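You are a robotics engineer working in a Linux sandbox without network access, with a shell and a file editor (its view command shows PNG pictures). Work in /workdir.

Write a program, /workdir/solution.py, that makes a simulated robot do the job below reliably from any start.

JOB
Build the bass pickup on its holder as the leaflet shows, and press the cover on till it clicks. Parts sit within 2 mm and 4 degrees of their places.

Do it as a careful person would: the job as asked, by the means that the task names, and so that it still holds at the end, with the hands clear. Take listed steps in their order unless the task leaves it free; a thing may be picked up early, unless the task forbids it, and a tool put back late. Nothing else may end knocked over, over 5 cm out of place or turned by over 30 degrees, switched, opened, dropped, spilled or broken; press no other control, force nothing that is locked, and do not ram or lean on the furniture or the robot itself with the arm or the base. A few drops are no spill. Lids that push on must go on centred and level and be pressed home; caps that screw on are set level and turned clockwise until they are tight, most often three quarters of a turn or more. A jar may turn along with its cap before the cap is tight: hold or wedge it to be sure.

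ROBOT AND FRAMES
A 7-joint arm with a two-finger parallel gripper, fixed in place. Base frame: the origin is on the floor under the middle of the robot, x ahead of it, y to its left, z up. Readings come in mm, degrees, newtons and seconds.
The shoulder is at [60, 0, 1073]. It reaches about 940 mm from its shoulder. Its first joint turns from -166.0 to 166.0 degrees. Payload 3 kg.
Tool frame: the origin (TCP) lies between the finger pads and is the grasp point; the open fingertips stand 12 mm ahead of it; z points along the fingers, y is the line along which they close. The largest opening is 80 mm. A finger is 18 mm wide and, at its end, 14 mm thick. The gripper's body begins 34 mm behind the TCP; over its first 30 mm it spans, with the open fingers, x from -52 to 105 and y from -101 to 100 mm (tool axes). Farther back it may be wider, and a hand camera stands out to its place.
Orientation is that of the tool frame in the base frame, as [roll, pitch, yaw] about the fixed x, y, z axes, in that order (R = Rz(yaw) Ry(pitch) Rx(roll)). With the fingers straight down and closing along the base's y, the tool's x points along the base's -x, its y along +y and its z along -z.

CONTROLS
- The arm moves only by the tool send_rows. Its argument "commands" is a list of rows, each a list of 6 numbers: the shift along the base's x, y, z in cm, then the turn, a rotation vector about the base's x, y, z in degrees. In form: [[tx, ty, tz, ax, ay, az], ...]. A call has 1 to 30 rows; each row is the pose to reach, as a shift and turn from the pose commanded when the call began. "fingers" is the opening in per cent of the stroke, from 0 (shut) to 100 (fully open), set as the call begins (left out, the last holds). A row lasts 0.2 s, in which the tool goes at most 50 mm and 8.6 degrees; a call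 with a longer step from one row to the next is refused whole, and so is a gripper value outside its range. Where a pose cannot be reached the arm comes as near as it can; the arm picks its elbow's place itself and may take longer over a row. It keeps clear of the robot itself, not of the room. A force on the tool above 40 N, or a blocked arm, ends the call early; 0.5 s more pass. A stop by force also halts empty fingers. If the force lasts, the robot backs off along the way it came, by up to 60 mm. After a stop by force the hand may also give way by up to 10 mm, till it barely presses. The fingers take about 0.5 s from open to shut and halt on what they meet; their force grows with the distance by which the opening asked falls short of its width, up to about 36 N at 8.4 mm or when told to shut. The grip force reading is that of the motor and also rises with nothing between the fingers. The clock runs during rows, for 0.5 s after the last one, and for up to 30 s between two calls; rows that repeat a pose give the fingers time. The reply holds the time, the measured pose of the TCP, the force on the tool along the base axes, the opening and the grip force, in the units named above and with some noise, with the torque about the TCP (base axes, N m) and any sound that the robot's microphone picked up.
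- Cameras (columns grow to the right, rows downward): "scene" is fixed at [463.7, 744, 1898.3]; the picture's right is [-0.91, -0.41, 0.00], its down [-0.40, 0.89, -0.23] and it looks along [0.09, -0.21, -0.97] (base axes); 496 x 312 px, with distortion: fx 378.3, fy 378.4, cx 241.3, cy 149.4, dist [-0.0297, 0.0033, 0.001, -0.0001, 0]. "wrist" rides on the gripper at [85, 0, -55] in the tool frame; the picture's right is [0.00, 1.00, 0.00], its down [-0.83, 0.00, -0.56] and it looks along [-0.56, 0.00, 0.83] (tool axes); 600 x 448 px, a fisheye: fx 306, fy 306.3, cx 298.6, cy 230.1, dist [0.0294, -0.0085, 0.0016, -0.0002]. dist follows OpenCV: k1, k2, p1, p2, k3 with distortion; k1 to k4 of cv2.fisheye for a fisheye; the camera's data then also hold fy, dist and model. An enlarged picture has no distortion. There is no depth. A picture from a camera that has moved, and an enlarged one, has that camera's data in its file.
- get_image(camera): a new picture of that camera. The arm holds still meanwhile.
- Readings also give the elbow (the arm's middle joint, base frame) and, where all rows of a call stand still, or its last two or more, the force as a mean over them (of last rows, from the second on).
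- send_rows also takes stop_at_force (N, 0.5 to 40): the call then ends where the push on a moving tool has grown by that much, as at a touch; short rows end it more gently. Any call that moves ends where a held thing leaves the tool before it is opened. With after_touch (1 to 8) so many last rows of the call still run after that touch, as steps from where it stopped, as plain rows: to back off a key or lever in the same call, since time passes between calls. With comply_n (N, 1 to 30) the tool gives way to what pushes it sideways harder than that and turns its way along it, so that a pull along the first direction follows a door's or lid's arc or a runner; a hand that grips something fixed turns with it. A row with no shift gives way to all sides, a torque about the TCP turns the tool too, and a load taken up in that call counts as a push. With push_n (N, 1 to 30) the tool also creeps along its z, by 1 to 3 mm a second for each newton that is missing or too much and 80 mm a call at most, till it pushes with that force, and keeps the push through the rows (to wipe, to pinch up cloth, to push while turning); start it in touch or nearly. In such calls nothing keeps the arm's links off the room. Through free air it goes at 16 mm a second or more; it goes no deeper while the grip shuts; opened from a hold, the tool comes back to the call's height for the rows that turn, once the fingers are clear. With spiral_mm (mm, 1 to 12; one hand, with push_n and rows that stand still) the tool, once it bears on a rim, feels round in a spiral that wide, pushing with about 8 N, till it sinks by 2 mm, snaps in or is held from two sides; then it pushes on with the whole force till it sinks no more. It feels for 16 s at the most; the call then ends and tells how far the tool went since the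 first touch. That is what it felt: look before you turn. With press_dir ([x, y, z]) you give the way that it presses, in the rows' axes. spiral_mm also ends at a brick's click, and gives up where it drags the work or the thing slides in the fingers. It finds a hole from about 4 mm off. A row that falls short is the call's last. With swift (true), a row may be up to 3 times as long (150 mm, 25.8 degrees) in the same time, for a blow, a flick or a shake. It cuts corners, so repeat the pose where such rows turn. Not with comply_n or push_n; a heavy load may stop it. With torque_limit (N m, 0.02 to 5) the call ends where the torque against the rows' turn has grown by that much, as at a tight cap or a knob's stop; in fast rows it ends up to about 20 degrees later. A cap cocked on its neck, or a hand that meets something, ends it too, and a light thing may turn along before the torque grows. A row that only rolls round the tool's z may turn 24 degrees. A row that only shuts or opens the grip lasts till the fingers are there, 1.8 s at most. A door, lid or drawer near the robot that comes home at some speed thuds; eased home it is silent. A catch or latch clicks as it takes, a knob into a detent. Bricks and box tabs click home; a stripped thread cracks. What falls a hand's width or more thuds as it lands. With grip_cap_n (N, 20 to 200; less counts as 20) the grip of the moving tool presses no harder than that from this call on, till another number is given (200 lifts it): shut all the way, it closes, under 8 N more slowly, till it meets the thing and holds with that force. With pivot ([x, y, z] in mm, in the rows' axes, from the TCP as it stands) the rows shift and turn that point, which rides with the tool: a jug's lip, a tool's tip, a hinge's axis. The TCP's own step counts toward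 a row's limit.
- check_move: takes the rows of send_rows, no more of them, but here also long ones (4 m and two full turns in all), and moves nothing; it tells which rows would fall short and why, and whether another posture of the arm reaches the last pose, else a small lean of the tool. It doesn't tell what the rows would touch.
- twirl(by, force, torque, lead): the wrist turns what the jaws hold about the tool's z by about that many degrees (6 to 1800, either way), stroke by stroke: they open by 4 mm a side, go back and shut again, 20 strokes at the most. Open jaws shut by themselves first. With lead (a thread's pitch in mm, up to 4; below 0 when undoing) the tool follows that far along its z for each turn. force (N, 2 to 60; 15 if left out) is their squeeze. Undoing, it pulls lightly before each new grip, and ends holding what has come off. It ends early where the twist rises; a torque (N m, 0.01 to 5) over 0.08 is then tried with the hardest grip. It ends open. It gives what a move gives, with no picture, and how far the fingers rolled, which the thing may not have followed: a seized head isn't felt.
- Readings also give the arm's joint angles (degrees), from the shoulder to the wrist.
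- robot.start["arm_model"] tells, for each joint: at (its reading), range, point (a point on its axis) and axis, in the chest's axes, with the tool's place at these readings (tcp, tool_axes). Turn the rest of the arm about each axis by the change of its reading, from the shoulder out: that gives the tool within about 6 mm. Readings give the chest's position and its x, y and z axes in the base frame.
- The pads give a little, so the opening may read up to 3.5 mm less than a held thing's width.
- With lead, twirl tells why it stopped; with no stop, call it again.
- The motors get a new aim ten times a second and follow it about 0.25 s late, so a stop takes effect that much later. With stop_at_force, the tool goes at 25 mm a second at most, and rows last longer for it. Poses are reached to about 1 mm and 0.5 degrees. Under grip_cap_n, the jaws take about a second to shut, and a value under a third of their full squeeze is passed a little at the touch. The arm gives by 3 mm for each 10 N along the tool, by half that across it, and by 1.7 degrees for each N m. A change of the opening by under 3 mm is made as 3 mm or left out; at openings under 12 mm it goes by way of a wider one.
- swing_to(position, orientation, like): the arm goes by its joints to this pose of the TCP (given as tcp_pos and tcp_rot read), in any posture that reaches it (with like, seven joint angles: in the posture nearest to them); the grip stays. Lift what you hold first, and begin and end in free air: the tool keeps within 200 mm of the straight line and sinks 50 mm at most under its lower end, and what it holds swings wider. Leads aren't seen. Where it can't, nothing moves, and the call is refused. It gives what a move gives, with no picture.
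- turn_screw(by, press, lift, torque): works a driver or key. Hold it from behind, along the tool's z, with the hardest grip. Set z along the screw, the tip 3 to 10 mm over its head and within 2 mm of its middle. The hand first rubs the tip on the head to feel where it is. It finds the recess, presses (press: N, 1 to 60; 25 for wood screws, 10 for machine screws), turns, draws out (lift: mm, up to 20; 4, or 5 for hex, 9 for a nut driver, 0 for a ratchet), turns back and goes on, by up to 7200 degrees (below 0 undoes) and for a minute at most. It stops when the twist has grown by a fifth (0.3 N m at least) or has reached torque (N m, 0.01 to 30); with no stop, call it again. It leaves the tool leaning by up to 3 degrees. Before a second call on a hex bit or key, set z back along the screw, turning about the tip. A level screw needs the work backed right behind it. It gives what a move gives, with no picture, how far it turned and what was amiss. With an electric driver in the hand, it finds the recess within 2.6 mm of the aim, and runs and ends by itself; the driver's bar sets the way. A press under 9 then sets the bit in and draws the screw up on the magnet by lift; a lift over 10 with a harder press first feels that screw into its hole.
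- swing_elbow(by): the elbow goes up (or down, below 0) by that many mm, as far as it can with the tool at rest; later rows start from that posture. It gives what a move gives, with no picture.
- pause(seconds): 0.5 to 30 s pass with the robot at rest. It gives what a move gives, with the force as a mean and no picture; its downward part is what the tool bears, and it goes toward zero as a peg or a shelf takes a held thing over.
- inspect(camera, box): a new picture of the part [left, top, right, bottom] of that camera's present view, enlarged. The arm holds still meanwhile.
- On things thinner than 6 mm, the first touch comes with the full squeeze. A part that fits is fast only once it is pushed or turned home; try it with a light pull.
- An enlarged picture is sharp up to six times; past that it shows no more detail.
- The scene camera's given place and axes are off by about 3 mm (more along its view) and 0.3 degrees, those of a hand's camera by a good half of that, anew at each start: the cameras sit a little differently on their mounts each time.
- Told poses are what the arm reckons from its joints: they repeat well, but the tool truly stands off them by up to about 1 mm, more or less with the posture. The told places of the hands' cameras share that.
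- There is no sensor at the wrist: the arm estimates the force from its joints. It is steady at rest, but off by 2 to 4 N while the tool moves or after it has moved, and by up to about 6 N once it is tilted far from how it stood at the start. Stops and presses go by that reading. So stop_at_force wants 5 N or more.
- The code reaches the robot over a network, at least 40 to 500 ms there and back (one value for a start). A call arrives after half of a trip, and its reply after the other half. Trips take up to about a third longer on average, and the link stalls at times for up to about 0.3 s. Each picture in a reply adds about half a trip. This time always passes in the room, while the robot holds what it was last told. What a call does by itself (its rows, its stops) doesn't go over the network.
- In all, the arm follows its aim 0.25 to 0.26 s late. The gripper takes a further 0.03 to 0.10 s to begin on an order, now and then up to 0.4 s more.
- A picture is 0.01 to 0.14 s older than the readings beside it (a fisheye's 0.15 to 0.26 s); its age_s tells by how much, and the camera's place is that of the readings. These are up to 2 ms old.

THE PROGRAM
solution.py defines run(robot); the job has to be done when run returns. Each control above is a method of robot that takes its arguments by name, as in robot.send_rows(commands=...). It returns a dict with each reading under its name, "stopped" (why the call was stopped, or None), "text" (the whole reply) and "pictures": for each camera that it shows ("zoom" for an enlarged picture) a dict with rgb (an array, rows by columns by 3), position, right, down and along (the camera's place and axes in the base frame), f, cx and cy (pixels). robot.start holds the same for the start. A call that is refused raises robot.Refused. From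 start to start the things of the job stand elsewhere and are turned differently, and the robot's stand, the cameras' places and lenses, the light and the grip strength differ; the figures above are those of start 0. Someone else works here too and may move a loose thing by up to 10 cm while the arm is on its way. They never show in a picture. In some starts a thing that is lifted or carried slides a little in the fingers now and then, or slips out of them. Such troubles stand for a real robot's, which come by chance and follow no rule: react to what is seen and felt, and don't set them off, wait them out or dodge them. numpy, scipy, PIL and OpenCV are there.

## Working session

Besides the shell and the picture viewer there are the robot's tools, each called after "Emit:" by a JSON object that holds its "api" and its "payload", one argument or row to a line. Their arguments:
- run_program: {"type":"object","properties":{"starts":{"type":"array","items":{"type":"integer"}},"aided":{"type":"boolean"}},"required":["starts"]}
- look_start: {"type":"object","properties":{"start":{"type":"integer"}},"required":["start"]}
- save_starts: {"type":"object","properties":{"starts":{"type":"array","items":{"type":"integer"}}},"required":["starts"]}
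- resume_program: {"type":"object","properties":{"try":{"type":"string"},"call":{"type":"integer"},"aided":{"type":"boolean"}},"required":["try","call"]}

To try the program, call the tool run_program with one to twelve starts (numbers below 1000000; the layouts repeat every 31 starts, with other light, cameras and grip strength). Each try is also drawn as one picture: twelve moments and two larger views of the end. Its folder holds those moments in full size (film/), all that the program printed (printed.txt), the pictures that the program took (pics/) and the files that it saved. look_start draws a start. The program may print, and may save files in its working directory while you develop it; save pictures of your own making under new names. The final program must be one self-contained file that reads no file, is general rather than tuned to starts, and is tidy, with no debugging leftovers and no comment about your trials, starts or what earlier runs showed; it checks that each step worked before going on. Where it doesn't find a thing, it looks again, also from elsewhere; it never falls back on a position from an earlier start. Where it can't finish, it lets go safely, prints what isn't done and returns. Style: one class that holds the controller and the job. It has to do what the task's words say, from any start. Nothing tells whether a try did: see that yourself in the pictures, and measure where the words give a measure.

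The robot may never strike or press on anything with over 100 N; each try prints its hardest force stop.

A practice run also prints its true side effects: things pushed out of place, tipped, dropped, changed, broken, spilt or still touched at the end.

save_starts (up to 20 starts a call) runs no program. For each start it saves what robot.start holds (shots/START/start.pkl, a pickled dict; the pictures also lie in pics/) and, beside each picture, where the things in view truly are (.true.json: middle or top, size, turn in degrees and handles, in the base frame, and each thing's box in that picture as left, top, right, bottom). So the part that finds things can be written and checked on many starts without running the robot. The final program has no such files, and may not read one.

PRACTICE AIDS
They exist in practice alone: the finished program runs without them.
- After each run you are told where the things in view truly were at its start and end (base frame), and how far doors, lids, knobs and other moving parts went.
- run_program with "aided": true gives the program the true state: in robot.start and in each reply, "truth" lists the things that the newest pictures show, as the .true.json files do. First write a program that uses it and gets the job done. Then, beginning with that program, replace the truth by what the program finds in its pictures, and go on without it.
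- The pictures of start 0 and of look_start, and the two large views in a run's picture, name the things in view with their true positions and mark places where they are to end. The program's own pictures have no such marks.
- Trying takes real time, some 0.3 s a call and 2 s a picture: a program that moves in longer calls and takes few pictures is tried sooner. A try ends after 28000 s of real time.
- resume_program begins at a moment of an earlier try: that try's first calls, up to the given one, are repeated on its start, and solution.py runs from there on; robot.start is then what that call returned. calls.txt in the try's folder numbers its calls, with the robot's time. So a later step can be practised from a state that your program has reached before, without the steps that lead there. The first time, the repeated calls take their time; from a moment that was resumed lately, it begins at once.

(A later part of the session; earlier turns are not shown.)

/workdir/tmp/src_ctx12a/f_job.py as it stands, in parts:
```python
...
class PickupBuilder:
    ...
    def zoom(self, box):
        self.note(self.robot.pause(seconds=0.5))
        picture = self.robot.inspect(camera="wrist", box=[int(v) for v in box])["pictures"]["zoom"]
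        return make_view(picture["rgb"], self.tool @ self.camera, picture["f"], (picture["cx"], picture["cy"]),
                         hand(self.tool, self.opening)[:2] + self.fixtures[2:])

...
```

Emit:
{"api": "run_program", "payload": {
  "starts": [285,286,287,288,289,290,291,292,293,294,295,296]
}}

```text
start 285: the program ran to its end; ended at 988 s after 415 calls; force stops 0; side effects: none; picture: runs/055_start285/film.png
truly, at the start (base frame, mm): pickup baseplate middle [280.0, 672.0, 925.0], turned -83.0 degrees; bar magnet middle [507.0, 542.0, 903.0], turned 144.0 degrees; wound coil middle [618.0, 542.0, 907.0], turned 142.0 degrees; pole piece middle [374.0, 706.0, 909.0], turned -65.0 degrees; pole piece middle [412.0, 687.0, 905.0], turned 1.0 degrees; pole piece middle [261.0, 520.0, 909.0], turned -137.0 degrees; pole piece middle [361.0, 555.0, 909.0], turned -153.0 degrees; pickup cover middle [600.0, 690.0, 912.0], turned 138.0 degrees; leaflet middle [405.0, 358.0, 1033.0], turned 180.0 degrees
truly, at the end (base frame, mm): pickup baseplate middle [415.0, 612.0, 930.0], turned 180.0 degrees; wound coil middle [415.0, 613.0, 937.0], turned -180.0 degrees; pole piece middle [425.0, 613.0, 940.0], turned -79.0 degrees; pole piece middle [406.0, 613.0, 940.0], turned 46.0 degrees; pole piece middle [387.0, 613.0, 940.0], turned -62.0 degrees; pole piece middle [444.0, 613.0, 940.0], turned -78.0 degrees; pickup cover middle [415.0, 612.0, 936.0], turned -180.0 degrees; pickup parts board middle [266.0, 635.0, 908.0], turned -173.0 degrees; leaflet middle [405.0, 358.0, 1033.0], turned 180.0 degrees; blue bar clamp handle middle [409.0, 759.0, 747.0], turned to -0.0 degrees (shut 0.0, open 360.0); blue bar clamp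 pad middle [505.0, 759.0, 747.0], slid to -0.0 (shut 0.0, open 25.0); blue bar clamp jaw middle [465.0, 759.0, 734.0], slid to 0.0 (shut 0.0, open 420.0); fret spacing card middle [799.0, 601.0, 902.0], turned 118.0 degrees; blue bar clamp middle [590.0, 759.0, 734.0], turned 180.0 degrees; grey bar clamp handle middle [389.0, 769.0, 608.0], turned to 0.0 degrees (shut 0.0, open 360.0); grey bar clamp pad middle [485.0, 769.0, 608.0], slid to 0.0 (shut 0.0, open 25.0)
truly, parts that move: blue bar clamp handle turns from 0 (shut) to 360 (open) degrees: -0 at the start, -0 to -0 on the way, -0 at the end; blue bar clamp jaw slides from 0 (shut) to 420 (open) mm: 0 at the start, 0 to 0 on the way, 0 at the end; blue bar clamp pad slides from 0 (shut) to 25 (open) mm: -0 at the start, -0 to -0 on the way, -0 at the end; grey bar clamp handle turns from 0 (shut) to 360 (open) degrees: 0 at the start, 0 to 0 on the way, 0 at the end; grey bar clamp jaw slides from 0 (shut) to 420 (open) mm: 0 at the start, 0 to 0 on the way, 0 at the end; grey bar clamp pad slides from 0 (shut) to 25 (open) mm: 0 at the start, 0 to 0 on the way, 0 at the end; outer handscrew handle turns from 0 (shut) to 360 (open) degrees: -0 at the start, -0 to -0 on the way, -0 at the end; handscrew jaw turns from -12 (shut) to 38 (open) degrees: -0 at the start, -0 to -0 on the way, -0 at the end
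The pickup is built, and its cover has clicked home.

start 286: the program ran to its end; ended at 683 s after 326 calls; force stops 0; side effects: none; picture: runs/055_start286/film.png
truly, at the start (base frame, mm): pickup baseplate middle [649.0, 469.0, 922.0], turned 80.0 degrees; bar magnet middle [407.0, 533.0, 903.0], turned -123.0 degrees; wound coil middle [626.0, 453.0, 907.0], turned -132.0 degrees; pole piece middle [291.0, 438.0, 918.0], turned -19.0 degrees; pole piece middle [419.0, 351.0, 909.0], turned -175.0 degrees; pole piece middle [395.0, 331.0, 909.0], turned 3.0 degrees; pickup cover middle [500.0, 360.0, 912.0], turned 167.0 degrees; pickup parts board middle [308.0, 453.0, 908.0], turned 174.0 degrees; leaflet middle [455.0, 208.0, 1033.0], turned 180.0 degrees
truly, at the end (base frame, mm): pickup baseplate middle [465.0, 462.0, 930.0], turned -180.0 degrees; wound coil middle [465.0, 463.0, 937.0], turned -180.0 degrees; pole piece middle [436.0, 462.0, 940.0], turned -40.0 degrees; pole piece middle [493.0, 462.0, 940.0], turned 163.0 degrees; pole piece middle [474.0, 463.0, 940.0], turned -80.0 degrees; pole piece middle [455.0, 463.0, 940.0], turned 70.0 degrees; pickup cover middle [465.0, 462.0, 936.0], turned -180.0 degrees; pickup parts board middle [308.0, 453.0, 908.0], turned 174.0 degrees; leaflet middle [455.0, 208.0, 1033.0], turned 180.0 degrees; blue bar clamp handle middle [459.0, 609.0, 747.0], turned to -0.0 degrees (shut 0.0, open 360.0); blue bar clamp pad middle [554.0, 609.0, 747.0], slid to -0.0 (shut 0.0, open 25.0); blue bar clamp jaw middle [515.0, 609.0, 734.0], slid to 0.0 (shut 0.0, open 420.0); fret spacing card middle [849.0, 451.0, 902.0], turned 118.0 degrees; blue bar clamp middle [640.0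, 609.0, 734.0], turned 180.0 degrees; grey bar clamp handle middle [439.0, 619.0, 608.0], turned to 0.0 degrees (shut 0.0, open 360.0); outer handscrew handle middle [845.0, 273.0, 926.0], turned to -0.0 degrees (shut 0.0, open 360.0)
truly, parts that move: outer handscrew handle turns from 0 (shut) to 360 (open) degrees: -0 at the start, -0 to -0 on the way, -0 at the end; handscrew jaw turns from -12 (shut) to 38 (open) degrees: -0 at the start, -0 to -0 on the way, -0 at the end; blue bar clamp pad slides from 0 (shut) to 25 (open) mm: -0 at the start, -0 to -0 on the way, -0 at the end; blue bar clamp jaw slides from 0 (shut) to 420 (open) mm: 0 at the start, 0 to 0 on the way, 0 at the end; blue bar clamp handle turns from 0 (shut) to 360 (open) degrees: -0 at the start, -0 to -0 on the way, -0 at the end; grey bar clamp handle turns from 0 (shut) to 360 (open) degrees: 0 at the start, 0 to 0 on the way, 0 at the end; grey bar clamp jaw slides from 0 (shut) to 420 (open) mm: 0 at the start, 0 to 0 on the way, 0 at the end
The pickup is built, and its cover has clicked home.

start 287: the program ran to its end; ended at 865 s after 402 calls; force stops 0; side effects: none; picture: runs/055_start287/film.png
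truly, at the start (base frame, mm): pickup baseplate middle [377.0, 672.0, 913.0], turned -30.0 degrees; bar magnet middle [284.0, 597.0, 920.0], turned -90.0 degrees; wound coil middle [556.0, 663.0, 907.0], turned 18.0 degrees; pole piece middle [296.0, 536.0, 918.0], turned 114.0 degrees; pole piece middle [293.0, 443.0, 909.0], turned -145.0 degrees; pole piece middle [382.0, 543.0, 905.0], turned 91.0 degrees; pole piece middle [338.0, 545.0, 918.0], turned 16.0 degrees; pickup cover middle [640.0, 491.0, 912.0], turned -22.0 degrees; leaflet middle [458.0, 310.0, 1033.0], turned 180.0 degrees
truly, at the end (base frame, mm): pickup baseplate middle [465.0, 563.0, 930.0], turned 180.0 degrees; wound coil middle [465.0, 563.0, 937.0], turned 0.0 degrees; pole piece middle [456.0, 563.0, 940.0], turned 84.0 degrees; pole piece middle [475.0, 563.0, 940.0], turned -40.0 degrees; pole piece middle [494.0, 563.0, 940.0], turned -164.0 degrees; pole piece middle [437.0, 563.0, 940.0], turned -28.0 degrees; pickup cover middle [465.0, 563.0, 936.0], turned 0.0 degrees; pickup parts board middle [315.0, 562.0, 908.0], turned -180.0 degrees; leaflet middle [458.0, 310.0, 1033.0], turned 180.0 degrees; blue bar clamp handle middle [458.0, 709.0, 747.0], turned to -0.0 degrees (shut 0.0, open 360.0); blue bar clamp pad middle [554.0, 709.0, 747.0], slid to -0.0 (shut 0.0, open 25.0); blue bar clamp jaw middle [515.0, 710.0, 734.0], slid to 0.0 (shut 0.0, open 420.0); fret spacing card middle [848.0, 551.0, 902.0], turned 118.0 degrees; blue bar clamp middle [640.0, 710.0, 734.0], turned -180.0 degrees; grey bar clamp handle middle [438.0, 719.0, 608.0], turned to 0.0 degrees (shut 0.0, open 360.0); grey bar clamp pad middle [534.0, 719.0, 608.0], slid to 0.0 (shut 0.0, open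 25.0)
truly, parts that move: blue bar clamp handle turns from 0 (shut) to 360 (open) degrees: -0 at the start, -0 to -0 on the way, -0 at the end; blue bar clamp pad slides from 0 (shut) to 25 (open) mm: -0 at the start, -0 to -0 on the way, -0 at the end; blue bar clamp jaw slides from 0 (shut) to 420 (open) mm: 0 at the start, 0 to 0 on the way, 0 at the end; grey bar clamp handle turns from 0 (shut) to 360 (open) degrees: 0 at the start, 0 to 0 on the way, 0 at the end; grey bar clamp pad slides from 0 (shut) to 25 (open) mm: 0 at the start, 0 to 0 on the way, 0 at the end; grey bar clamp jaw slides from 0 (shut) to 420 (open) mm: 0 at the start, 0 to 0 on the way, 0 at the end; outer handscrew handle turns from 0 (shut) to 360 (open) degrees: -0 at the start, -0 to -0 on the way, -0 at the end; handscrew jaw turns from -12 (shut) to 38 (open) degrees: -0 at the start, -0 to -0 on the way, -0 at the end
Trying again: the arm cannot take the planned posture.
Trying again: the pole piece cannot be reached.
The pickup is built, and its cover has clicked home.

start 288: the program ran to its end; ended at 899 s after 402 calls; force stops 1, the hardest at 40 N; side effects: none; picture: runs/055_start288/film.png
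truly, at the start (base frame, mm): pickup baseplate middle [361.0, 528.0, 917.0], turned 72.0 degrees; bar magnet middle [409.0, 358.0, 903.0], turned 9.0 degrees; wound coil middle [544.0, 364.0, 907.0], turned -29.0 degrees; pole piece middle [522.0, 353.0, 909.0], turned 55.0 degrees; pole piece middle [621.0, 401.0, 909.0], turned 53.0 degrees; pole piece middle [594.0, 347.0, 909.0], turned 178.0 degrees; pole piece middle [420.0, 411.0, 909.0], turned -114.0 degrees; pickup cover middle [692.0, 414.0, 912.0], turned -122.0 degrees; pickup parts board middle [298.0, 482.0, 908.0], turned -178.0 degrees; leaflet middle [455.0, 208.0, 1033.0], turned 180.0 degrees
truly, at the end (base frame, mm): pickup baseplate middle [465.0, 462.0, 930.0], turned 0.0 degrees; wound coil middle [466.0, 462.0, 937.0], turned 0.0 degrees; pole piece middle [438.0, 463.0, 940.0], turned 84.0 degrees; pole piece middle [456.0, 463.0, 940.0], turned 70.0 degrees; pole piece middle [475.0, 462.0, 940.0], turned -137.0 degrees; pole piece middle [494.0, 462.0, 940.0], turned -40.0 degrees; pickup cover middle [465.0, 462.0, 936.0], turned 0.0 degrees; pickup parts board middle [298.0, 482.0, 908.0], turned -178.0 degrees; leaflet middle [455.0, 208.0, 1033.0], turned 180.0 degrees; blue bar clamp handle middle [458.0, 609.0, 747.0], turned to -0.0 degrees (shut 0.0, open 360.0); blue bar clamp pad middle [554.0, 609.0, 747.0], slid to -0.0 (shut 0.0, open 25.0); blue bar clamp jaw middle [515.0, 610.0, 734.0], slid to 0.0 (shut 0.0, open 420.0); fret spacing card middle [848.0, 451.0, 902.0], turned 118.0 degrees; blue bar clamp middle [640.0, 610.0, 734.0], turned -180.0 degrees; grey bar clamp handle middle [438.0, 619.0, 608.0], turned to 0.0 degrees (shut 0.0, open 360.0); outer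 handscrew handle middle [845.0, 273.0, 926.0], turned to -0.0 degrees (shut 0.0, open 360.0)
truly, parts that move: blue bar clamp handle turns from 0 (shut) to 360 (open) degrees: -0 at the start, -0 to -0 on the way, -0 at the end; blue bar clamp pad slides from 0 (shut) to 25 (open) mm: -0 at the start, -0 to -0 on the way, -0 at the end; blue bar clamp jaw slides from 0 (shut) to 420 (open) mm: 0 at the start, 0 to 0 on the way, 0 at the end; grey bar clamp handle turns from 0 (shut) to 360 (open) degrees: 0 at the start, 0 to 0 on the way, 0 at the end; grey bar clamp jaw slides from 0 (shut) to 420 (open) mm: 0 at the start, 0 to 0 on the way, 0 at the end; outer handscrew handle turns from 0 (shut) to 360 (open) degrees: -0 at the start, -0 to -0 on the way, -0 at the end; handscrew jaw turns from -12 (shut) to 38 (open) degrees: -0 at the start, -0 to -0 on the way, -0 at the end; inner handscrew handle turns from 0 (shut) to 360 (open) degrees: -0 at the start, -0 to -0 on the way, -0 at the end
Trying again: the arm was stopped: stopped in row 1: the force on the tool passed its limit at 40 N (the readings are from after the stop); the commanded pose is now the measured one.
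The pickup is built, and its cover has clicked home.

start 289: the program ran to its end; ended at 612 s after 290 calls; force stops 0; side effects: none; picture: runs/055_start289/film.png
truly, at the start (base frame, mm): pickup baseplate middle [571.0, 236.0, 908.0], turned -168.0 degrees; bar magnet middle [415.0, 173.0, 919.0], turned 52.0 degrees; wound coil middle [476.0, 572.0, 907.0], turned 87.0 degrees; pole piece middle [579.0, 370.0, 909.0], turned -158.0 degrees; pole piece middle [605.0, 335.0, 909.0], turned -73.0 degrees; pole piece middle [490.0, 484.0, 909.0], turned -7.0 degrees; pole piece middle [568.0, 340.0, 909.0], turned -104.0 degrees; pickup cover middle [402.0, 343.0, 912.0], turned 72.0 degrees; pickup parts board middle [488.0, 165.0, 908.0], turned -90.0 degrees; leaflet middle [742.0, 305.0, 1033.0], turned -90.0 degrees
truly, at the end (base frame, mm): pickup baseplate middle [488.0, 315.0, 930.0], turned -90.0 degrees; wound coil middle [489.0, 315.0, 937.0], turned 90.0 degrees; pole piece middle [489.0, 325.0, 940.0], turned -172.0 degrees; pole piece middle [489.0, 306.0, 940.0], turned -118.0 degrees; pole piece middle [489.0, 287.0, 940.0], turned -40.0 degrees; pole piece middle [489.0, 344.0, 940.0], turned -103.0 degrees; pickup cover middle [488.0, 315.0, 936.0], turned 90.0 degrees; pickup parts board middle [488.0, 165.0, 908.0], turned -90.0 degrees; leaflet middle [742.0, 305.0, 1033.0], turned -90.0 degrees; blue bar clamp handle middle [341.0, 308.0, 747.0], turned to -0.0 degrees (shut 0.0, open 360.0); blue bar clamp pad middle [341.0, 404.0, 747.0], slid to -0.0 (shut 0.0, open 25.0); blue bar clamp jaw middle [340.0, 365.0, 734.0], slid to 0.0 (shut 0.0, open 420.0); fret spacing card middle [499.0, 698.0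, 902.0], turned -152.0 degrees; blue bar clamp middle [340.0, 490.0, 734.0], turned -90.0 degrees; grey bar clamp handle middle [331.0, 288.0, 608.0], turned to 0.0 degrees (shut 0.0, open 360.0); grey bar clamp pad middle [331.0, 384.0, 608.0], slid to 0.0 (shut 0.0, open 25.0)
truly, parts that move: outer handscrew handle turns from 0 (shut) to 360 (open) degrees: -0 at the start, -0 to -0 on the way, -0 at the end; blue bar clamp handle turns from 0 (shut) to 360 (open) degrees: -0 at the start, -0 to -0 on the way, -0 at the end; blue bar clamp jaw slides from 0 (shut) to 420 (open) mm: 0 at the start, 0 to 0 on the way, 0 at the end; blue bar clamp pad slides from 0 (shut) to 25 (open) mm: -0 at the start, -0 to -0 on the way, -0 at the end; grey bar clamp handle turns from 0 (shut) to 360 (open) degrees: 0 at the start, 0 to 0 on the way, 0 at the end; grey bar clamp jaw slides from 0 (shut) to 420 (open) mm: 0 at the start, 0 to 0 on the way, 0 at the end; grey bar clamp pad slides from 0 (shut) to 25 (open) mm: 0 at the start, 0 to 0 on the way, 0 at the end; handscrew jaw turns from -12 (shut) to 38 (open) degrees: -0 at the start, -0 to -0 on the way, -0 at the end
The pickup is built, and its cover has clicked home.

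start 290: the program ran to its end; ended at 876 s after 354 calls; force stops 0; side effects: none; picture: runs/055_start290/film.png
truly, at the start (base frame, mm): pickup baseplate middle [326.0, 450.0, 925.0], turned 136.0 degrees; bar magnet middle [434.0, 588.0, 903.0], turned -68.0 degrees; wound coil middle [680.0, 437.0, 907.0], turned -26.0 degrees; pole piece middle [442.0, 390.0, 909.0], turned 17.0 degrees; pole piece middle [593.0, 450.0, 909.0], turned 142.0 degrees; pole piece middle [614.0, 377.0, 909.0], turned 112.0 degrees; pole piece middle [558.0, 568.0, 909.0], turned 124.0 degrees; pickup cover middle [759.0, 543.0, 912.0], turned 119.0 degrees; leaflet middle [505.0, 258.0, 1033.0], turned 180.0 degrees; pickup parts board middle [350.0, 499.0, 908.0], turned 178.0 degrees
truly, at the end (base frame, mm): pickup baseplate middle [515.0, 512.0, 930.0], turned 180.0 degrees; wound coil middle [515.0, 513.0, 937.0], turned 0.0 degrees; pole piece middle [487.0, 512.0, 940.0], turned 77.0 degrees; pole piece middle [525.0, 513.0, 940.0], turned 158.0 degrees; pole piece middle [544.0, 513.0, 940.0], turned 170.0 degrees; pole piece middle [506.0, 513.0, 940.0], turned 65.0 degrees; pickup cover middle [515.0, 512.0, 936.0], turned 180.0 degrees; pickup parts board middle [350.0, 499.0, 908.0], turned 178.0 degrees; leaflet middle [505.0, 258.0, 1033.0], turned 180.0 degrees; blue bar clamp handle middle [508.0, 659.0, 747.0], turned to -0.0 degrees (shut 0.0, open 360.0); blue bar clamp pad middle [604.0, 659.0, 747.0], slid to -0.0 (shut 0.0, open 25.0); blue bar clamp jaw middle [565.0, 660.0, 734.0], slid to 0.0 (shut 0.0, open 420.0); fret spacing card middle [898.0, 501.0, 902.0], turned 118.0 degrees; blue bar clamp middle [690.0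, 660.0, 734.0], turned -180.0 degrees; grey bar clamp handle middle [488.0, 669.0, 608.0], turned to 0.0 degrees (shut 0.0, open 360.0); outer handscrew handle middle [895.0, 323.0, 926.0], turned to -0.0 degrees (shut 0.0, open 360.0)
truly, parts that move: blue bar clamp handle turns from 0 (shut) to 360 (open) degrees: -0 at the start, -0 to -0 on the way, -0 at the end; blue bar clamp pad slides from 0 (shut) to 25 (open) mm: -0 at the start, -0 to -0 on the way, -0 at the end; blue bar clamp jaw slides from 0 (shut) to 420 (open) mm: 0 at the start, 0 to 0 on the way, 0 at the end; outer handscrew handle turns from 0 (shut) to 360 (open) degrees: -0 at the start, -0 to -0 on the way, -0 at the end; grey bar clamp handle turns from 0 (shut) to 360 (open) degrees: 0 at the start, 0 to 0 on the way, 0 at the end; grey bar clamp jaw slides from 0 (shut) to 420 (open) mm: 0 at the start, 0 to 0 on the way, 0 at the end; handscrew jaw turns from -12 (shut) to 38 (open) degrees: -0 at the start, -0 to -0 on the way, -0 at the end; inner handscrew handle turns from 0 (shut) to 360 (open) degrees: -0 at the start, -0 to -0 on the way, -0 at the end
The pickup is built, and its cover has clicked home.

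start 291: the program ran to its end; ended at 817 s after 392 calls; force stops 0; side effects: none; picture: runs/055_start291/film.png
truly, at the start (base frame, mm): pickup baseplate middle [309.0, 614.0, 925.0], turned -90.0 degrees; bar magnet middle [549.0, 572.0, 911.0], turned 78.0 degrees; wound coil middle [579.0, 577.0, 907.0], turned -70.0 degrees; pole piece middle [343.0, 437.0, 909.0], turned -8.0 degrees; pickup cover middle [679.0, 556.0, 912.0], turned 128.0 degrees; pickup parts board middle [292.0, 579.0, 908.0], turned -180.0 degrees
truly, at the end (base frame, mm): pickup baseplate middle [466.0, 562.0, 930.0], turned -180.0 degrees; wound coil middle [466.0, 562.0, 937.0], turned 0.0 degrees; pole piece middle [475.0, 562.0, 940.0], turned 100.0 degrees; pole piece middle [494.0, 562.0, 940.0], turned -161.0 degrees; pole piece middle [437.0, 562.0, 940.0], turned 47.0 degrees; pole piece middle [457.0, 562.0, 940.0], turned 50.0 degrees; pickup cover middle [466.0, 562.0, 936.0], turned 180.0 degrees; pickup parts board middle [292.0, 579.0, 908.0], turned -180.0 degrees; leaflet middle [455.0, 308.0, 1033.0], turned 180.0 degrees; blue bar clamp handle middle [459.0, 709.0, 747.0], turned to -0.0 degrees (shut 0.0, open 360.0); blue bar clamp pad middle [554.0, 709.0, 747.0], slid to -0.0 (shut 0.0, open 25.0); blue bar clamp jaw middle [515.0, 709.0, 734.0], slid to 0.0 (shut 0.0, open 420.0); fret spacing card middle [849.0, 551.0, 902.0], turned 118.0 degrees; blue bar clamp middle [640.0, 709.0, 734.0], turned 180.0 degrees; grey bar clamp handle middle [439.0, 719.0, 608.0], turned to 0.0 degrees (shut 0.0, open 360.0); grey bar clamp pad middle [535.0, 719.0, 608.0], slid to 0.0 (shut 0.0, open 25.0)
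truly, parts that move: blue bar clamp handle turns from 0 (shut) to 360 (open) degrees: -0 at the start, -0 to -0 on the way, -0 at the end; blue bar clamp pad slides from 0 (shut) to 25 (open) mm: -0 at the start, -0 to -0 on the way, -0 at the end; blue bar clamp jaw slides from 0 (shut) to 420 (open) mm: 0 at the start, 0 to 0 on the way, 0 at the end; grey bar clamp handle turns from 0 (shut) to 360 (open) degrees: 0 at the start, 0 to 0 on the way, 0 at the end; grey bar clamp jaw slides from 0 (shut) to 420 (open) mm: 0 at the start, 0 to 0 on the way, 0 at the end; grey bar clamp pad slides from 0 (shut) to 25 (open) mm: 0 at the start, 0 to 0 on the way, 0 at the end; outer handscrew handle turns from 0 (shut) to 360 (open) degrees: -0 at the start, -0 to -0 on the way, -0 at the end; handscrew jaw turns from -12 (shut) to 38 (open) degrees: -0 at the start, -0 to -0 on the way, -0 at the end
Trying again: the magnet has slid in the fingers.
The pickup is built, and its cover has clicked home.

start 292: the program ran to its end; ended at 719 s after 336 calls; force stops 0; side effects: none; picture: runs/055_start292/film.png
truly, at the start (base frame, mm): 
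truly, at the end (base frame, mm): pickup baseplate middle [415.0, 612.0, 930.0], turned 180.0 degrees; bar magnet middle [415.0, 613.0, 927.0], turned 0.0 degrees; wound coil middle [415.0, 613.0, 937.0], turned 0.0 degrees; pole piece middle [443.0, 613.0, 940.0], turned -27.0 degrees; pole piece middle [387.0, 613.0, 940.0], turned 81.0 degrees; pole piece middle [405.0, 613.0, 940.0], turned 27.0 degrees; pole piece middle [425.0, 613.0, 940.0], turned -82.0 degrees; pickup cover middle [415.0, 612.0, 936.0], turned 180.0 degrees; pickup parts board middle [258.0, 619.0, 908.0], turned -174.0 degrees; leaflet middle [407.0, 370.0, 1033.0], turned 179.0 degrees; blue bar clamp handle middle [409.0, 759.0, 747.0], turned to -0.0 degrees (shut 0.0, open 360.0); blue bar clamp pad middle [505.0, 759.0, 747.0], slid to -0.0 (shut 0.0, open 25.0); blue bar clamp jaw middle [465.0, 759.0, 734.0], slid to 0.0 (shut 0.0, open 420.0); fret spacing card middle [799.0, 601.0, 902.0], turned 118.0 degrees; blue bar clamp middle [590.0, 759.0, 734.0], turned 180.0 degrees; grey bar clamp handle middle [389.0, 769.0, 608.0], turned to 0.0 degrees (shut 0.0, open 360.0)
truly, parts that move: blue bar clamp handle turns from 0 (shut) to 360 (open) degrees: -0 at the start, -0 to -0 on the way, -0 at the end; blue bar clamp jaw slides from 0 (shut) to 420 (open) mm: 0 at the start, 0 to 0 on the way, 0 at the end; blue bar clamp pad slides from 0 (shut) to 25 (open) mm: -0 at the start, -0 to -0 on the way, -0 at the end; grey bar clamp handle turns from 0 (shut) to 360 (open) degrees: 0 at the start, 0 to 0 on the way, 0 at the end; grey bar clamp jaw slides from 0 (shut) to 420 (open) mm: 0 at the start, 0 to 0 on the way, 0 at the end; grey bar clamp pad slides from 0 (shut) to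 25 (open) mm: 0 at the start, 0 to 0 on the way, 0 at the end; outer handscrew handle turns from 0 (shut) to 360 (open) degrees: -0 at the start, -0 to -0 on the way, -0 at the end; handscrew jaw turns from -12 (shut) to 38 (open) degrees: -0 at the start, -0 to -0 on the way, -0 at the end
The pickup is built, and its cover has clicked home.

start 293: the program ran to its end; ended at 882 s after 373 calls; force stops 0; side effects: none; picture: runs/055_start293/film.png
truly, at the start (base frame, mm): pickup baseplate middle [270.0, 673.0, 925.0], turned -93.0 degrees; bar magnet middle [251.0, 528.0, 915.0], turned -80.0 degrees; wound coil middle [535.0, 540.0, 907.0], turned 79.0 degrees; pole piece middle [392.0, 714.0, 909.0], turned 74.0 degrees; pole piece middle [460.0, 681.0, 909.0], turned -82.0 degrees; pole piece middle [324.0, 700.0, 909.0], turned -116.0 degrees; pickup cover middle [577.0, 656.0, 912.0], turned 102.0 degrees; leaflet middle [405.0, 358.0, 1033.0], turned 180.0 degrees
truly, at the end (base frame, mm): pickup baseplate middle [415.0, 612.0, 930.0], turned 180.0 degrees; wound coil middle [415.0, 613.0, 937.0], turned 180.0 degrees; pole piece middle [386.0, 613.0, 940.0], turned 29.0 degrees; pole piece middle [443.0, 613.0, 940.0], turned -109.0 degrees; pole piece middle [405.0, 612.0, 940.0], turned -149.0 degrees; pole piece middle [424.0, 612.0, 940.0], turned -129.0 degrees; pickup cover middle [415.0, 612.0, 936.0], turned -180.0 degrees; pickup parts board middle [250.0, 639.0, 908.0], turned 177.0 degrees; leaflet middle [405.0, 358.0, 1033.0], turned 180.0 degrees; blue bar clamp handle middle [409.0, 759.0, 747.0], turned to -0.0 degrees (shut 0.0, open 360.0); blue bar clamp pad middle [505.0, 759.0, 747.0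], slid to -0.0 (shut 0.0, open 25.0); blue bar clamp jaw middle [465.0, 759.0, 734.0], slid to 0.0 (shut 0.0, open 420.0); fret spacing card middle [799.0, 601.0, 902.0], turned 118.0 degrees; blue bar clamp middle [590.0, 759.0, 734.0], turned 180.0 degrees; grey bar clamp handle middle [389.0, 769.0, 608.0], turned to 0.0 degrees (shut 0.0, open 360.0); outer handscrew handle middle [795.0, 423.0, 926.0], turned to -0.0 degrees (shut 0.0, open 360.0)
truly, parts that move: blue bar clamp handle turns from 0 (shut) to 360 (open) degrees: -0 at the start, -0 to -0 on the way, -0 at the end; blue bar clamp pad slides from 0 (shut) to 25 (open) mm: -0 at the start, -0 to -0 on the way, -0 at the end; blue bar clamp jaw slides from 0 (shut) to 420 (open) mm: 0 at the start, 0 to 0 on the way, 0 at the end; grey bar clamp handle turns from 0 (shut) to 360 (open) degrees: 0 at the start, 0 to 0 on the way, 0 at the end; grey bar clamp jaw slides from 0 (shut) to 420 (open) mm: 0 at the start, 0 to 0 on the way, 0 at the end; outer handscrew handle turns from 0 (shut) to 360 (open) degrees: -0 at the start, -0 to -0 on the way, -0 at the end; handscrew jaw turns from -12 (shut) to 38 (open) degrees: -0 at the start, -0 to -0 on the way, -0 at the end
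Trying again: the part slipped out of the fingers.
Trying again: the arm was stopped: stopped in row 1: the held thing left the tool; the commanded pose is now the measured one.
The pickup is built, and its cover has clicked home.

start 294: the program ran to its end; ended at 780 s after 364 calls; force stops 0; side effects: none; picture: runs/055_start294/film.png
truly, at the start (base frame, mm): pickup baseplate middle [501.0, 473.0, 925.0], turned -131.0 degrees; bar magnet middle [632.0, 269.0, 903.0], turned -135.0 degrees; wound coil middle [634.0, 231.0, 907.0], turned -157.0 degrees; pole piece middle [747.0, 272.0, 909.0], turned 34.0 degrees; pole piece middle [593.0, 456.0, 909.0], turned -40.0 degrees; pole piece middle [711.0, 263.0, 909.0], turned 32.0 degrees; pole piece middle [567.0, 302.0, 909.0], turned 152.0 degrees; pickup cover middle [791.0, 230.0, 912.0], turned -135.0 degrees; leaflet middle [398.0, 179.0, 1033.0], turned 135.0 degrees; outer handscrew handle middle [720.0, -50.0, 926.0], turned to -0.0 degrees (shut 0.0, open 360.0); pickup parts board middle [464.0, 458.0, 908.0], turned 139.0 degrees; blue masking tape roll middle [792.0, -87.0, 971.0], turned 135.0 degrees
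truly, at the end (base frame, mm): pickup baseplate middle [585.0, 352.0, 930.0], turned 135.0 degrees; bar magnet middle [585.0, 352.0, 927.0], turned -45.0 degrees; wound coil middle [585.0, 352.0, 937.0], turned 135.0 degrees; pole piece middle [605.0, 332.0, 940.0], turned 83.0 degrees; pole piece middle [578.0, 359.0, 940.0], turned -39.0 degrees; pole piece middle [565.0, 373.0, 940.0], turned 61.0 degrees; pole piece middle [592.0, 345.0, 940.0], turned 62.0 degrees; pickup cover middle [585.0, 352.0, 936.0], turned -45.0 degrees; pickup parts board middle [464.0, 458.0, 908.0], turned 139.0 degrees; leaflet middle [398.0, 179.0, 1033.0], turned 135.0 degrees; blue bar clamp handle middle [684.0, 460.0, 747.0], turned to -0.0 degrees (shut 0.0, open 360.0); blue bar clamp pad middle [752.0, 393.0, 747.0], slid to -0.0 (shut 0.0, open 25.0); blue bar clamp jaw middle [725.0, 420.0, 734.0], slid to 0.0 (shut 0.0, open 420.0); fret spacing card middle [848.0, 72.0, 902.0], turned 73.0 degrees; blue bar clamp middle [813.0, 332.0, 734.0], turned 135.0 degrees; grey bar clamp handle middle [677.0, 482.0, 608.0], turned to 0.0 degrees (shut 0.0, open 360.0)
truly, parts that move: outer handscrew handle turns from 0 (shut) to 360 (open) degrees: -0 at the start, -0 to -0 on the way, -0 at the end; blue bar clamp handle turns from 0 (shut) to 360 (open) degrees: -0 at the start, -0 to -0 on the way, -0 at the end; blue bar clamp jaw slides from 0 (shut) to 420 (open) mm: 0 at the start, 0 to 0 on the way, 0 at the end; blue bar clamp pad slides from 0 (shut) to 25 (open) mm: -0 at the start, -0 to -0 on the way, -0 at the end; grey bar clamp handle turns from 0 (shut) to 360 (open) degrees: 0 at the start, 0 to 0 on the way, 0 at the end; grey bar clamp jaw slides from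 0 (shut) to 420 (open) mm: 0 at the start, 0 to 0 on the way, 0 at the end; grey bar clamp pad slides from 0 (shut) to 25 (open) mm: 0 at the start, 0 to 0 on the way, 0 at the end; handscrew jaw turns from -12 (shut) to 38 (open) degrees: -0 at the start, -0 to -0 on the way, -0 at the end
Trying again: the part slipped out of the fingers.
The pickup is built, and its cover has clicked home.

start 295: the program ran to its end; ended at 700 s after 322 calls; force stops 0; side effects: none; picture: runs/055_start295/film.png
truly, at the start (base frame, mm): pickup baseplate middle [201.0, 595.0, 925.0], turned 85.0 degrees; bar magnet middle [194.0, 504.0, 920.0], turned -9.0 degrees; wound coil middle [579.0, 505.0, 907.0], turned 169.0 degrees; pole piece middle [335.0, 605.0, 909.0], turned 176.0 degrees; pole piece middle [503.0, 443.0, 909.0], turned 89.0 degrees; pole piece middle [446.0, 624.0, 909.0], turned -11.0 degrees; pole piece middle [274.0, 474.0, 909.0], turned -163.0 degrees; pickup cover middle [531.0, 586.0, 912.0], turned -12.0 degrees; leaflet middle [366.0, 319.0, 1033.0], turned -180.0 degrees; pickup parts board middle [207.0, 568.0, 908.0], turned -178.0 degrees
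truly, at the end (base frame, mm): pickup baseplate middle [365.0, 562.0, 930.0], turned 0.0 degrees; wound coil middle [366.0, 562.0, 937.0], turned -179.0 degrees; pole piece middle [356.0, 562.0, 940.0], turned 84.0 degrees; pole piece middle [394.0, 563.0, 940.0], turned 149.0 degrees; pole piece middle [375.0, 562.0, 940.0], turned -10.0 degrees; pole piece middle [337.0, 562.0, 940.0], turned -133.0 degrees; pickup cover middle [365.0, 562.0, 936.0], turned 1.0 degrees; pickup parts board middle [207.0, 568.0, 908.0], turned -178.0 degrees; leaflet middle [366.0, 319.0, 1033.0], turned -180.0 degrees; blue bar clamp handle middle [359.0, 709.0, 747.0], turned to -0.0 degrees (shut 0.0, open 360.0); blue bar clamp jaw middle [415.0, 709.0, 734.0], slid to 0.0 (shut 0.0, open 420.0); fret spacing card middle [749.0, 551.0, 902.0], turned 118.0 degrees; blue bar clamp middle [540.0, 709.0, 734.0], turned 180.0 degrees; grey bar clamp handle middle [339.0, 719.0, 608.0], turned to 0.0 degrees (shut 0.0, open 360.0); outer handscrew handle middle [745.0, 373.0, 926.0], turned to -0.0 degrees (shut 0.0, open 360.0); grey bar clamp jaw middle [395.0, 719.0, 594.0], slid to 0.0 (shut 0.0, open 420.0)
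truly, parts that move: blue bar clamp handle turns from 0 (shut) to 360 (open) degrees: -0 at the start, -0 to -0 on the way, -0 at the end; blue bar clamp jaw slides from 0 (shut) to 420 (open) mm: 0 at the start, 0 to 0 on the way, 0 at the end; grey bar clamp handle turns from 0 (shut) to 360 (open) degrees: 0 at the start, 0 to 0 on the way, 0 at the end; grey bar clamp jaw slides from 0 (shut) to 420 (open) mm: 0 at the start, 0 to 0 on the way, 0 at the end; outer handscrew handle turns from 0 (shut) to 360 (open) degrees: -0 at the start, -0 to -0 on the way, -0 at the end; handscrew jaw turns from -12 (shut) to 38 (open) degrees: -0 at the start, -0 to -0 on the way, -0 at the end; inner handscrew handle turns from 0 (shut) to 360 (open) degrees: -0 at the start, -0 to -0 on the way, -0 at the end
Trying again: the pole piece is not where it was.
The pickup is built, and its cover has clicked home.

start 296: the program ran to its end; ended at 795 s after 357 calls; force stops 0; side effects: none; picture: runs/055_start296/film.png
truly, at the start (base frame, mm): pickup baseplate middle [522.0, 524.0, 917.0], turned 134.0 degrees; bar magnet middle [515.0, 311.0, 903.0], turned -137.0 degrees; wound coil middle [157.0, 596.0, 907.0], turned -41.0 degrees; pole piece middle [387.0, 584.0, 909.0], turned -46.0 degrees; pole piece middle [450.0, 545.0, 909.0], turned -119.0 degrees; pole piece middle [440.0, 594.0, 909.0], turned 159.0 degrees; pole piece middle [470.0, 430.0, 909.0], turned -72.0 degrees; pickup cover middle [308.0, 612.0, 912.0], turned -6.0 degrees; pickup parts board middle [511.0, 391.0, 908.0], turned -45.0 degrees
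truly, at the end (base frame, mm): pickup baseplate middle [405.0, 498.0, 930.0], turned 135.0 degrees; wound coil middle [405.0, 498.0, 937.0], turned -45.0 degrees; pole piece middle [385.0, 518.0, 940.0], turned -29.0 degrees; pole piece middle [399.0, 505.0, 940.0], turned -104.0 degrees; pole piece middle [412.0, 491.0, 940.0], turned -174.0 degrees; pole piece middle [426.0, 478.0, 940.0], turned -73.0 degrees; pickup cover middle [405.0, 498.0, 936.0], turned -45.0 degrees; pickup parts board middle [511.0, 391.0, 908.0], turned -45.0 degrees; leaflet middle [514.0, 737.0, 1033.0], turned -49.0 degrees; blue bar clamp handle middle [306.0, 388.0, 747.0], turned to -0.0 degrees (shut 0.0, open 360.0); blue bar clamp pad middle [238.0, 456.0, 747.0], slid to -0.0 (shut 0.0, open 25.0); blue bar clamp jaw middle [265.0, 428.0, 734.0], slid to 0.0 (shut 0.0, open 420.0); fret spacing card middle [142.0, 776.0, 902.0], turned -107.0 degrees; blue bar clamp middle [177.0, 516.0, 734.0], turned -45.0 degrees; grey bar clamp handle middle [313.0, 367.0, 608.0], turned to 0.0 degrees (shut 0.0, open 360.0); grey bar clamp pad middle [245.0, 435.0, 608.0], slid to 0.0 (shut 0.0, open 25.0)
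truly, parts that move: blue bar clamp handle turns from 0 (shut) to 360 (open) degrees: -0 at the start, -0 to -0 on the way, -0 at the end; blue bar clamp jaw slides from 0 (shut) to 420 (open) mm: 0 at the start, 0 to 0 on the way, 0 at the end; blue bar clamp pad slides from 0 (shut) to 25 (open) mm: -0 at the start, -0 to -0 on the way, -0 at the end; outer handscrew handle turns from 0 (shut) to 360 (open) degrees: -0 at the start, -0 to -0 on the way, -0 at the end; grey bar clamp handle turns from 0 (shut) to 360 (open) degrees: 0 at the start, 0 to 0 on the way, 0 at the end; grey bar clamp pad slides from 0 (shut) to 25 (open) mm: 0 at the start, 0 to 0 on the way, 0 at the end; grey bar clamp jaw slides from 0 (shut) to 420 (open) mm: 0 at the start, 0 to 0 on the way, 0 at the end
The pickup is built, and its cover has clicked home.
```

```bash
cd /workdir; ls runs/055_start288; head -5 runs/055_start288/calls.txt | cut -c1-300; grep -n -i "stop\|limit" runs/055_start288/calls.txt | grep -v "stop_at_force" | head; cat runs/055_start288/printed.txt; ls runs/055_start288/pics | wc -l; ls runs/055_start288/film
```

```text
calls.txt
film
film.png
pics
printed.txt
solution.py
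1 1.3 s send_rows
2 2.7 s send_rows
3 4.7 s swing_to
4 5.8 s pause
5 5.9 s inspect
Trying again: the arm was stopped: stopped in row 1: the force on the tool passed its limit at 40 N (the readings are from after the stop); the commanded pose is now the measured one.
The pickup is built, and its cover has clicked home.
174
00_0s.png
01_32s.png
02_75s.png
03_103s.png
04_161s.png
05_190s.png
06_261s.png
07_320s.png
08_470s.png
09_621s.png
10_739s.png
11_899s.png
```

View /workdir/runs/055_start288/film.png

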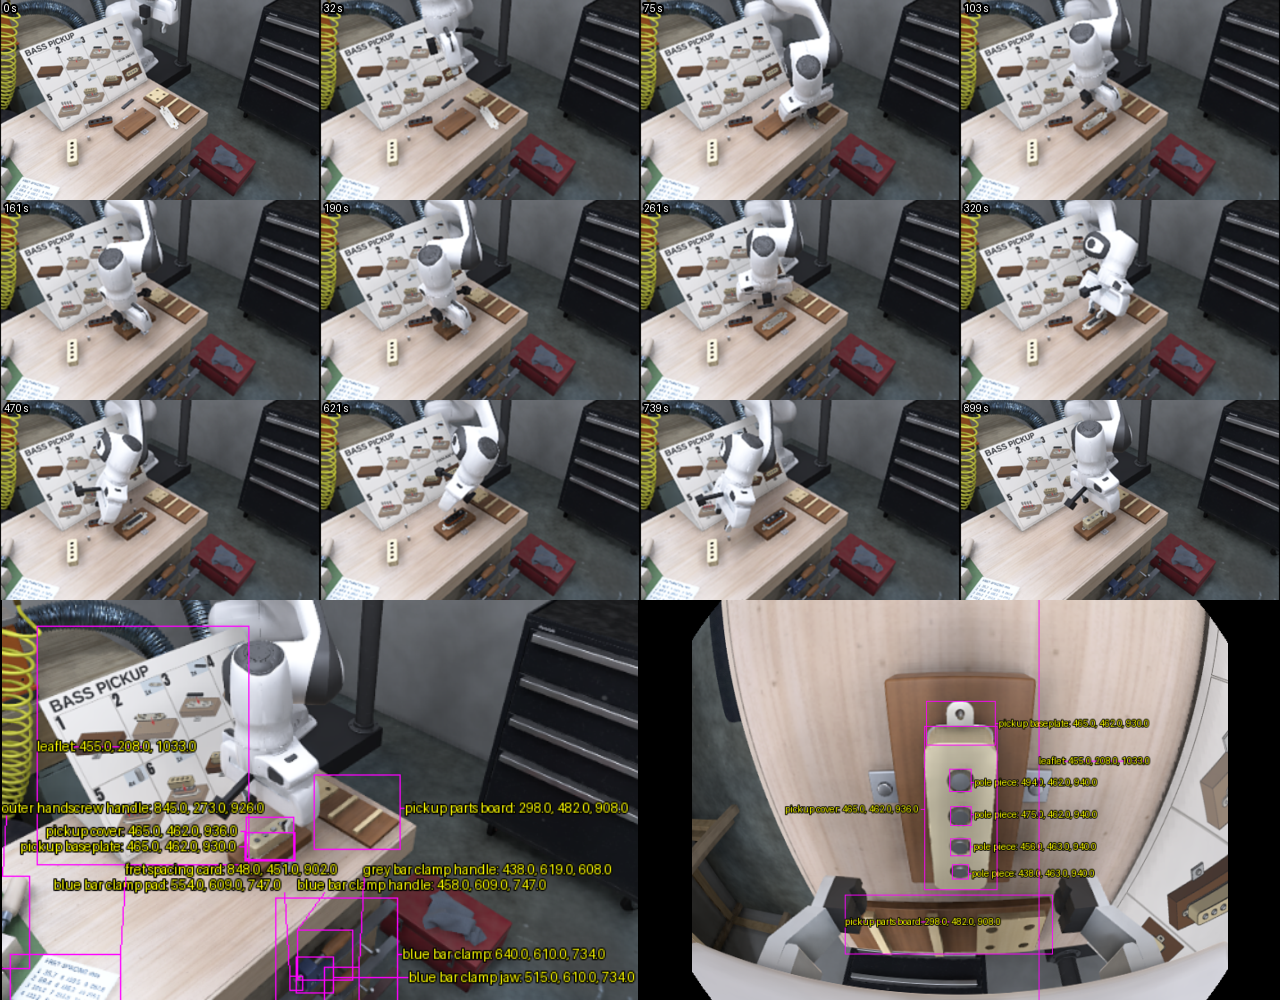

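```bash
cd /workdir; awk '$2>100 && $2<400' runs/055_start288/calls.txt | awk '{printf "%s:%s:%s ", $1,$2,substr($4,1,4)} END{print ""}'; ls runs/055_start288/pics | grep png | sed -n 10,45p | tr '\n' ' '; cat runs/055_start288/pics/$(ls runs/055_start288/pics | grep json | sed -n 20p)
```

```text
50:101.2:send 51:102.9:send 52:104.8:swin 53:106.8:swin 54:107.9:paus 55:108.0:insp 56:109.2:paus 57:109.4:insp 58:110.6:paus 59:110.8:insp 60:112.0:paus 61:112.1:insp 62:121.2:swin 63:123.0:swin 64:124.2:paus 65:124.3:insp 66:125.5:swin 67:126.7:paus 68:126.8:insp 69:152.6:swin 70:154.0:send 71:156.4:send 72:157.5:paus 73:157.6:insp 74:161.2:send 75:162.2:send 76:163.2:send 77:164.5:send 78:165.6:paus 79:165.8:insp 80:168.7:swin 81:169.8:paus 82:169.9:insp 83:173.3:send 84:174.4:send 85:175.5:paus 86:175.7:insp 87:179.8:send 88:181.5:send 89:183.1:send 90:184.8:send 91:186.4:send 92:188.0:send 93:189.7:send 94:191.7:send 95:193.4:send 96:194.6:send 97:196.2:send 98:197.3:paus 99:197.4:insp 100:204.0:swin 101:205.8:swin 102:206.9:paus 103:207.1:insp 104:208.3:swin 105:209.4:paus 106:209.5:insp 107:235.3:swin 108:236.8:send 109:239.1:send 110:240.2:paus 111:240.3:insp 112:243.1:send 113:244.6:send 114:245.6:send 115:246.9:send 116:248.0:paus 117:248.2:insp 118:253.2:swin 119:254.3:paus 120:254.4:insp 121:256.9:send 122:258.7:send 123:259.9:send 124:261.2:send 125:262.2:send 126:264.7:swin 127:266.1:swin 128:267.3:paus 129:267.4:insp 130:268.7:swin 131:269.8:paus 132:269.9:insp 133:288.4:swin 134:289.9:send 135:292.1:send 136:293.3:paus 137:293.4:insp 138:296.3:send 139:297.6:send 140:298.6:send 141:299.8:send 142:301.0:paus 143:301.1:insp 144:303.7:swin 145:304.8:paus 146:305.0:insp 147:307.7:send 148:308.7:send 149:309.9:paus 150:310.0:insp 151:313.3:send 152:315.0:send 153:316.6:send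 154:317.8:send 155:318.9:send 156:320.1:send 157:321.6:send 158:322.8:paus 159:322.9:insp 160:327.1:swin 161:328.2:paus 162:328.4:insp 163:330.4:swin 164:331.5:paus 165:331.7:insp 166:363.2:swin 167:364.6:swin 168:365.8:paus 169:365.9:insp 170:367.0:swin 171:368.1:paus 172:368.3:insp 173:399.3:swin 
028_zoom.png 032_zoom.png 038_zoom.png 045_zoom.png 050_zoom.png 055_zoom.png 066_zoom.png 069_zoom.png 071_zoom.png 073_zoom.png 078_zoom.png 081_zoom.png 087_zoom.png 094_zoom.png 098_zoom.png 102_zoom.png 117_zoom.png 122_zoom.png 125_zoom.png 131_zoom.png 138_zoom.png 141_zoom.png 151_zoom.png 154_zoom.png 160_zoom.png 166_zoom.png 170_zoom.png 174_zoom.png 184_zoom.png 187_zoom.png 190_zoom.png 195_zoom.png 198_zoom.png 204_zoom.png 210_zoom.png 214_zoom.png {"position": [413.2, 489.4, 1061.9], "right": [0.0011, 1.0, -0.0009], "down": [0.9118, -0.0006, 0.4104], "along": [0.4104, -0.0013, -0.9118], "f": 505.8, "cx": 427.8, "cy": 376.3, "age_s": 0.233}
```

```bash
cd /workdir; python - <<'E'
import cv2,glob,numpy as np
calls=[l.split() for l in open('runs/055_start288/calls.txt')]
ins=[c for c in calls if c[-1]=='inspect']; pics=sorted(glob.glob('runs/055_start288/pics/*zoom.png'))
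print(len(ins),len(pics))
ims=[]
for c,p in zip(ins,pics):
    if 160<float(c[1])<335:
        im=cv2.resize(cv2.imread(p),(300,300)); cv2.putText(im,c[0]+' '+c[1],(5,20),0,.6,(0,0,255),2); ims.append(im)
while len(ims)%5: ims.append(0*ims[0])
cv2.imwrite('tmp/a.png',np.vstack([np.hstack(ims[i:i+5]) for i in range(0,len(ims),5)]))
E
```

```text
85 85
```

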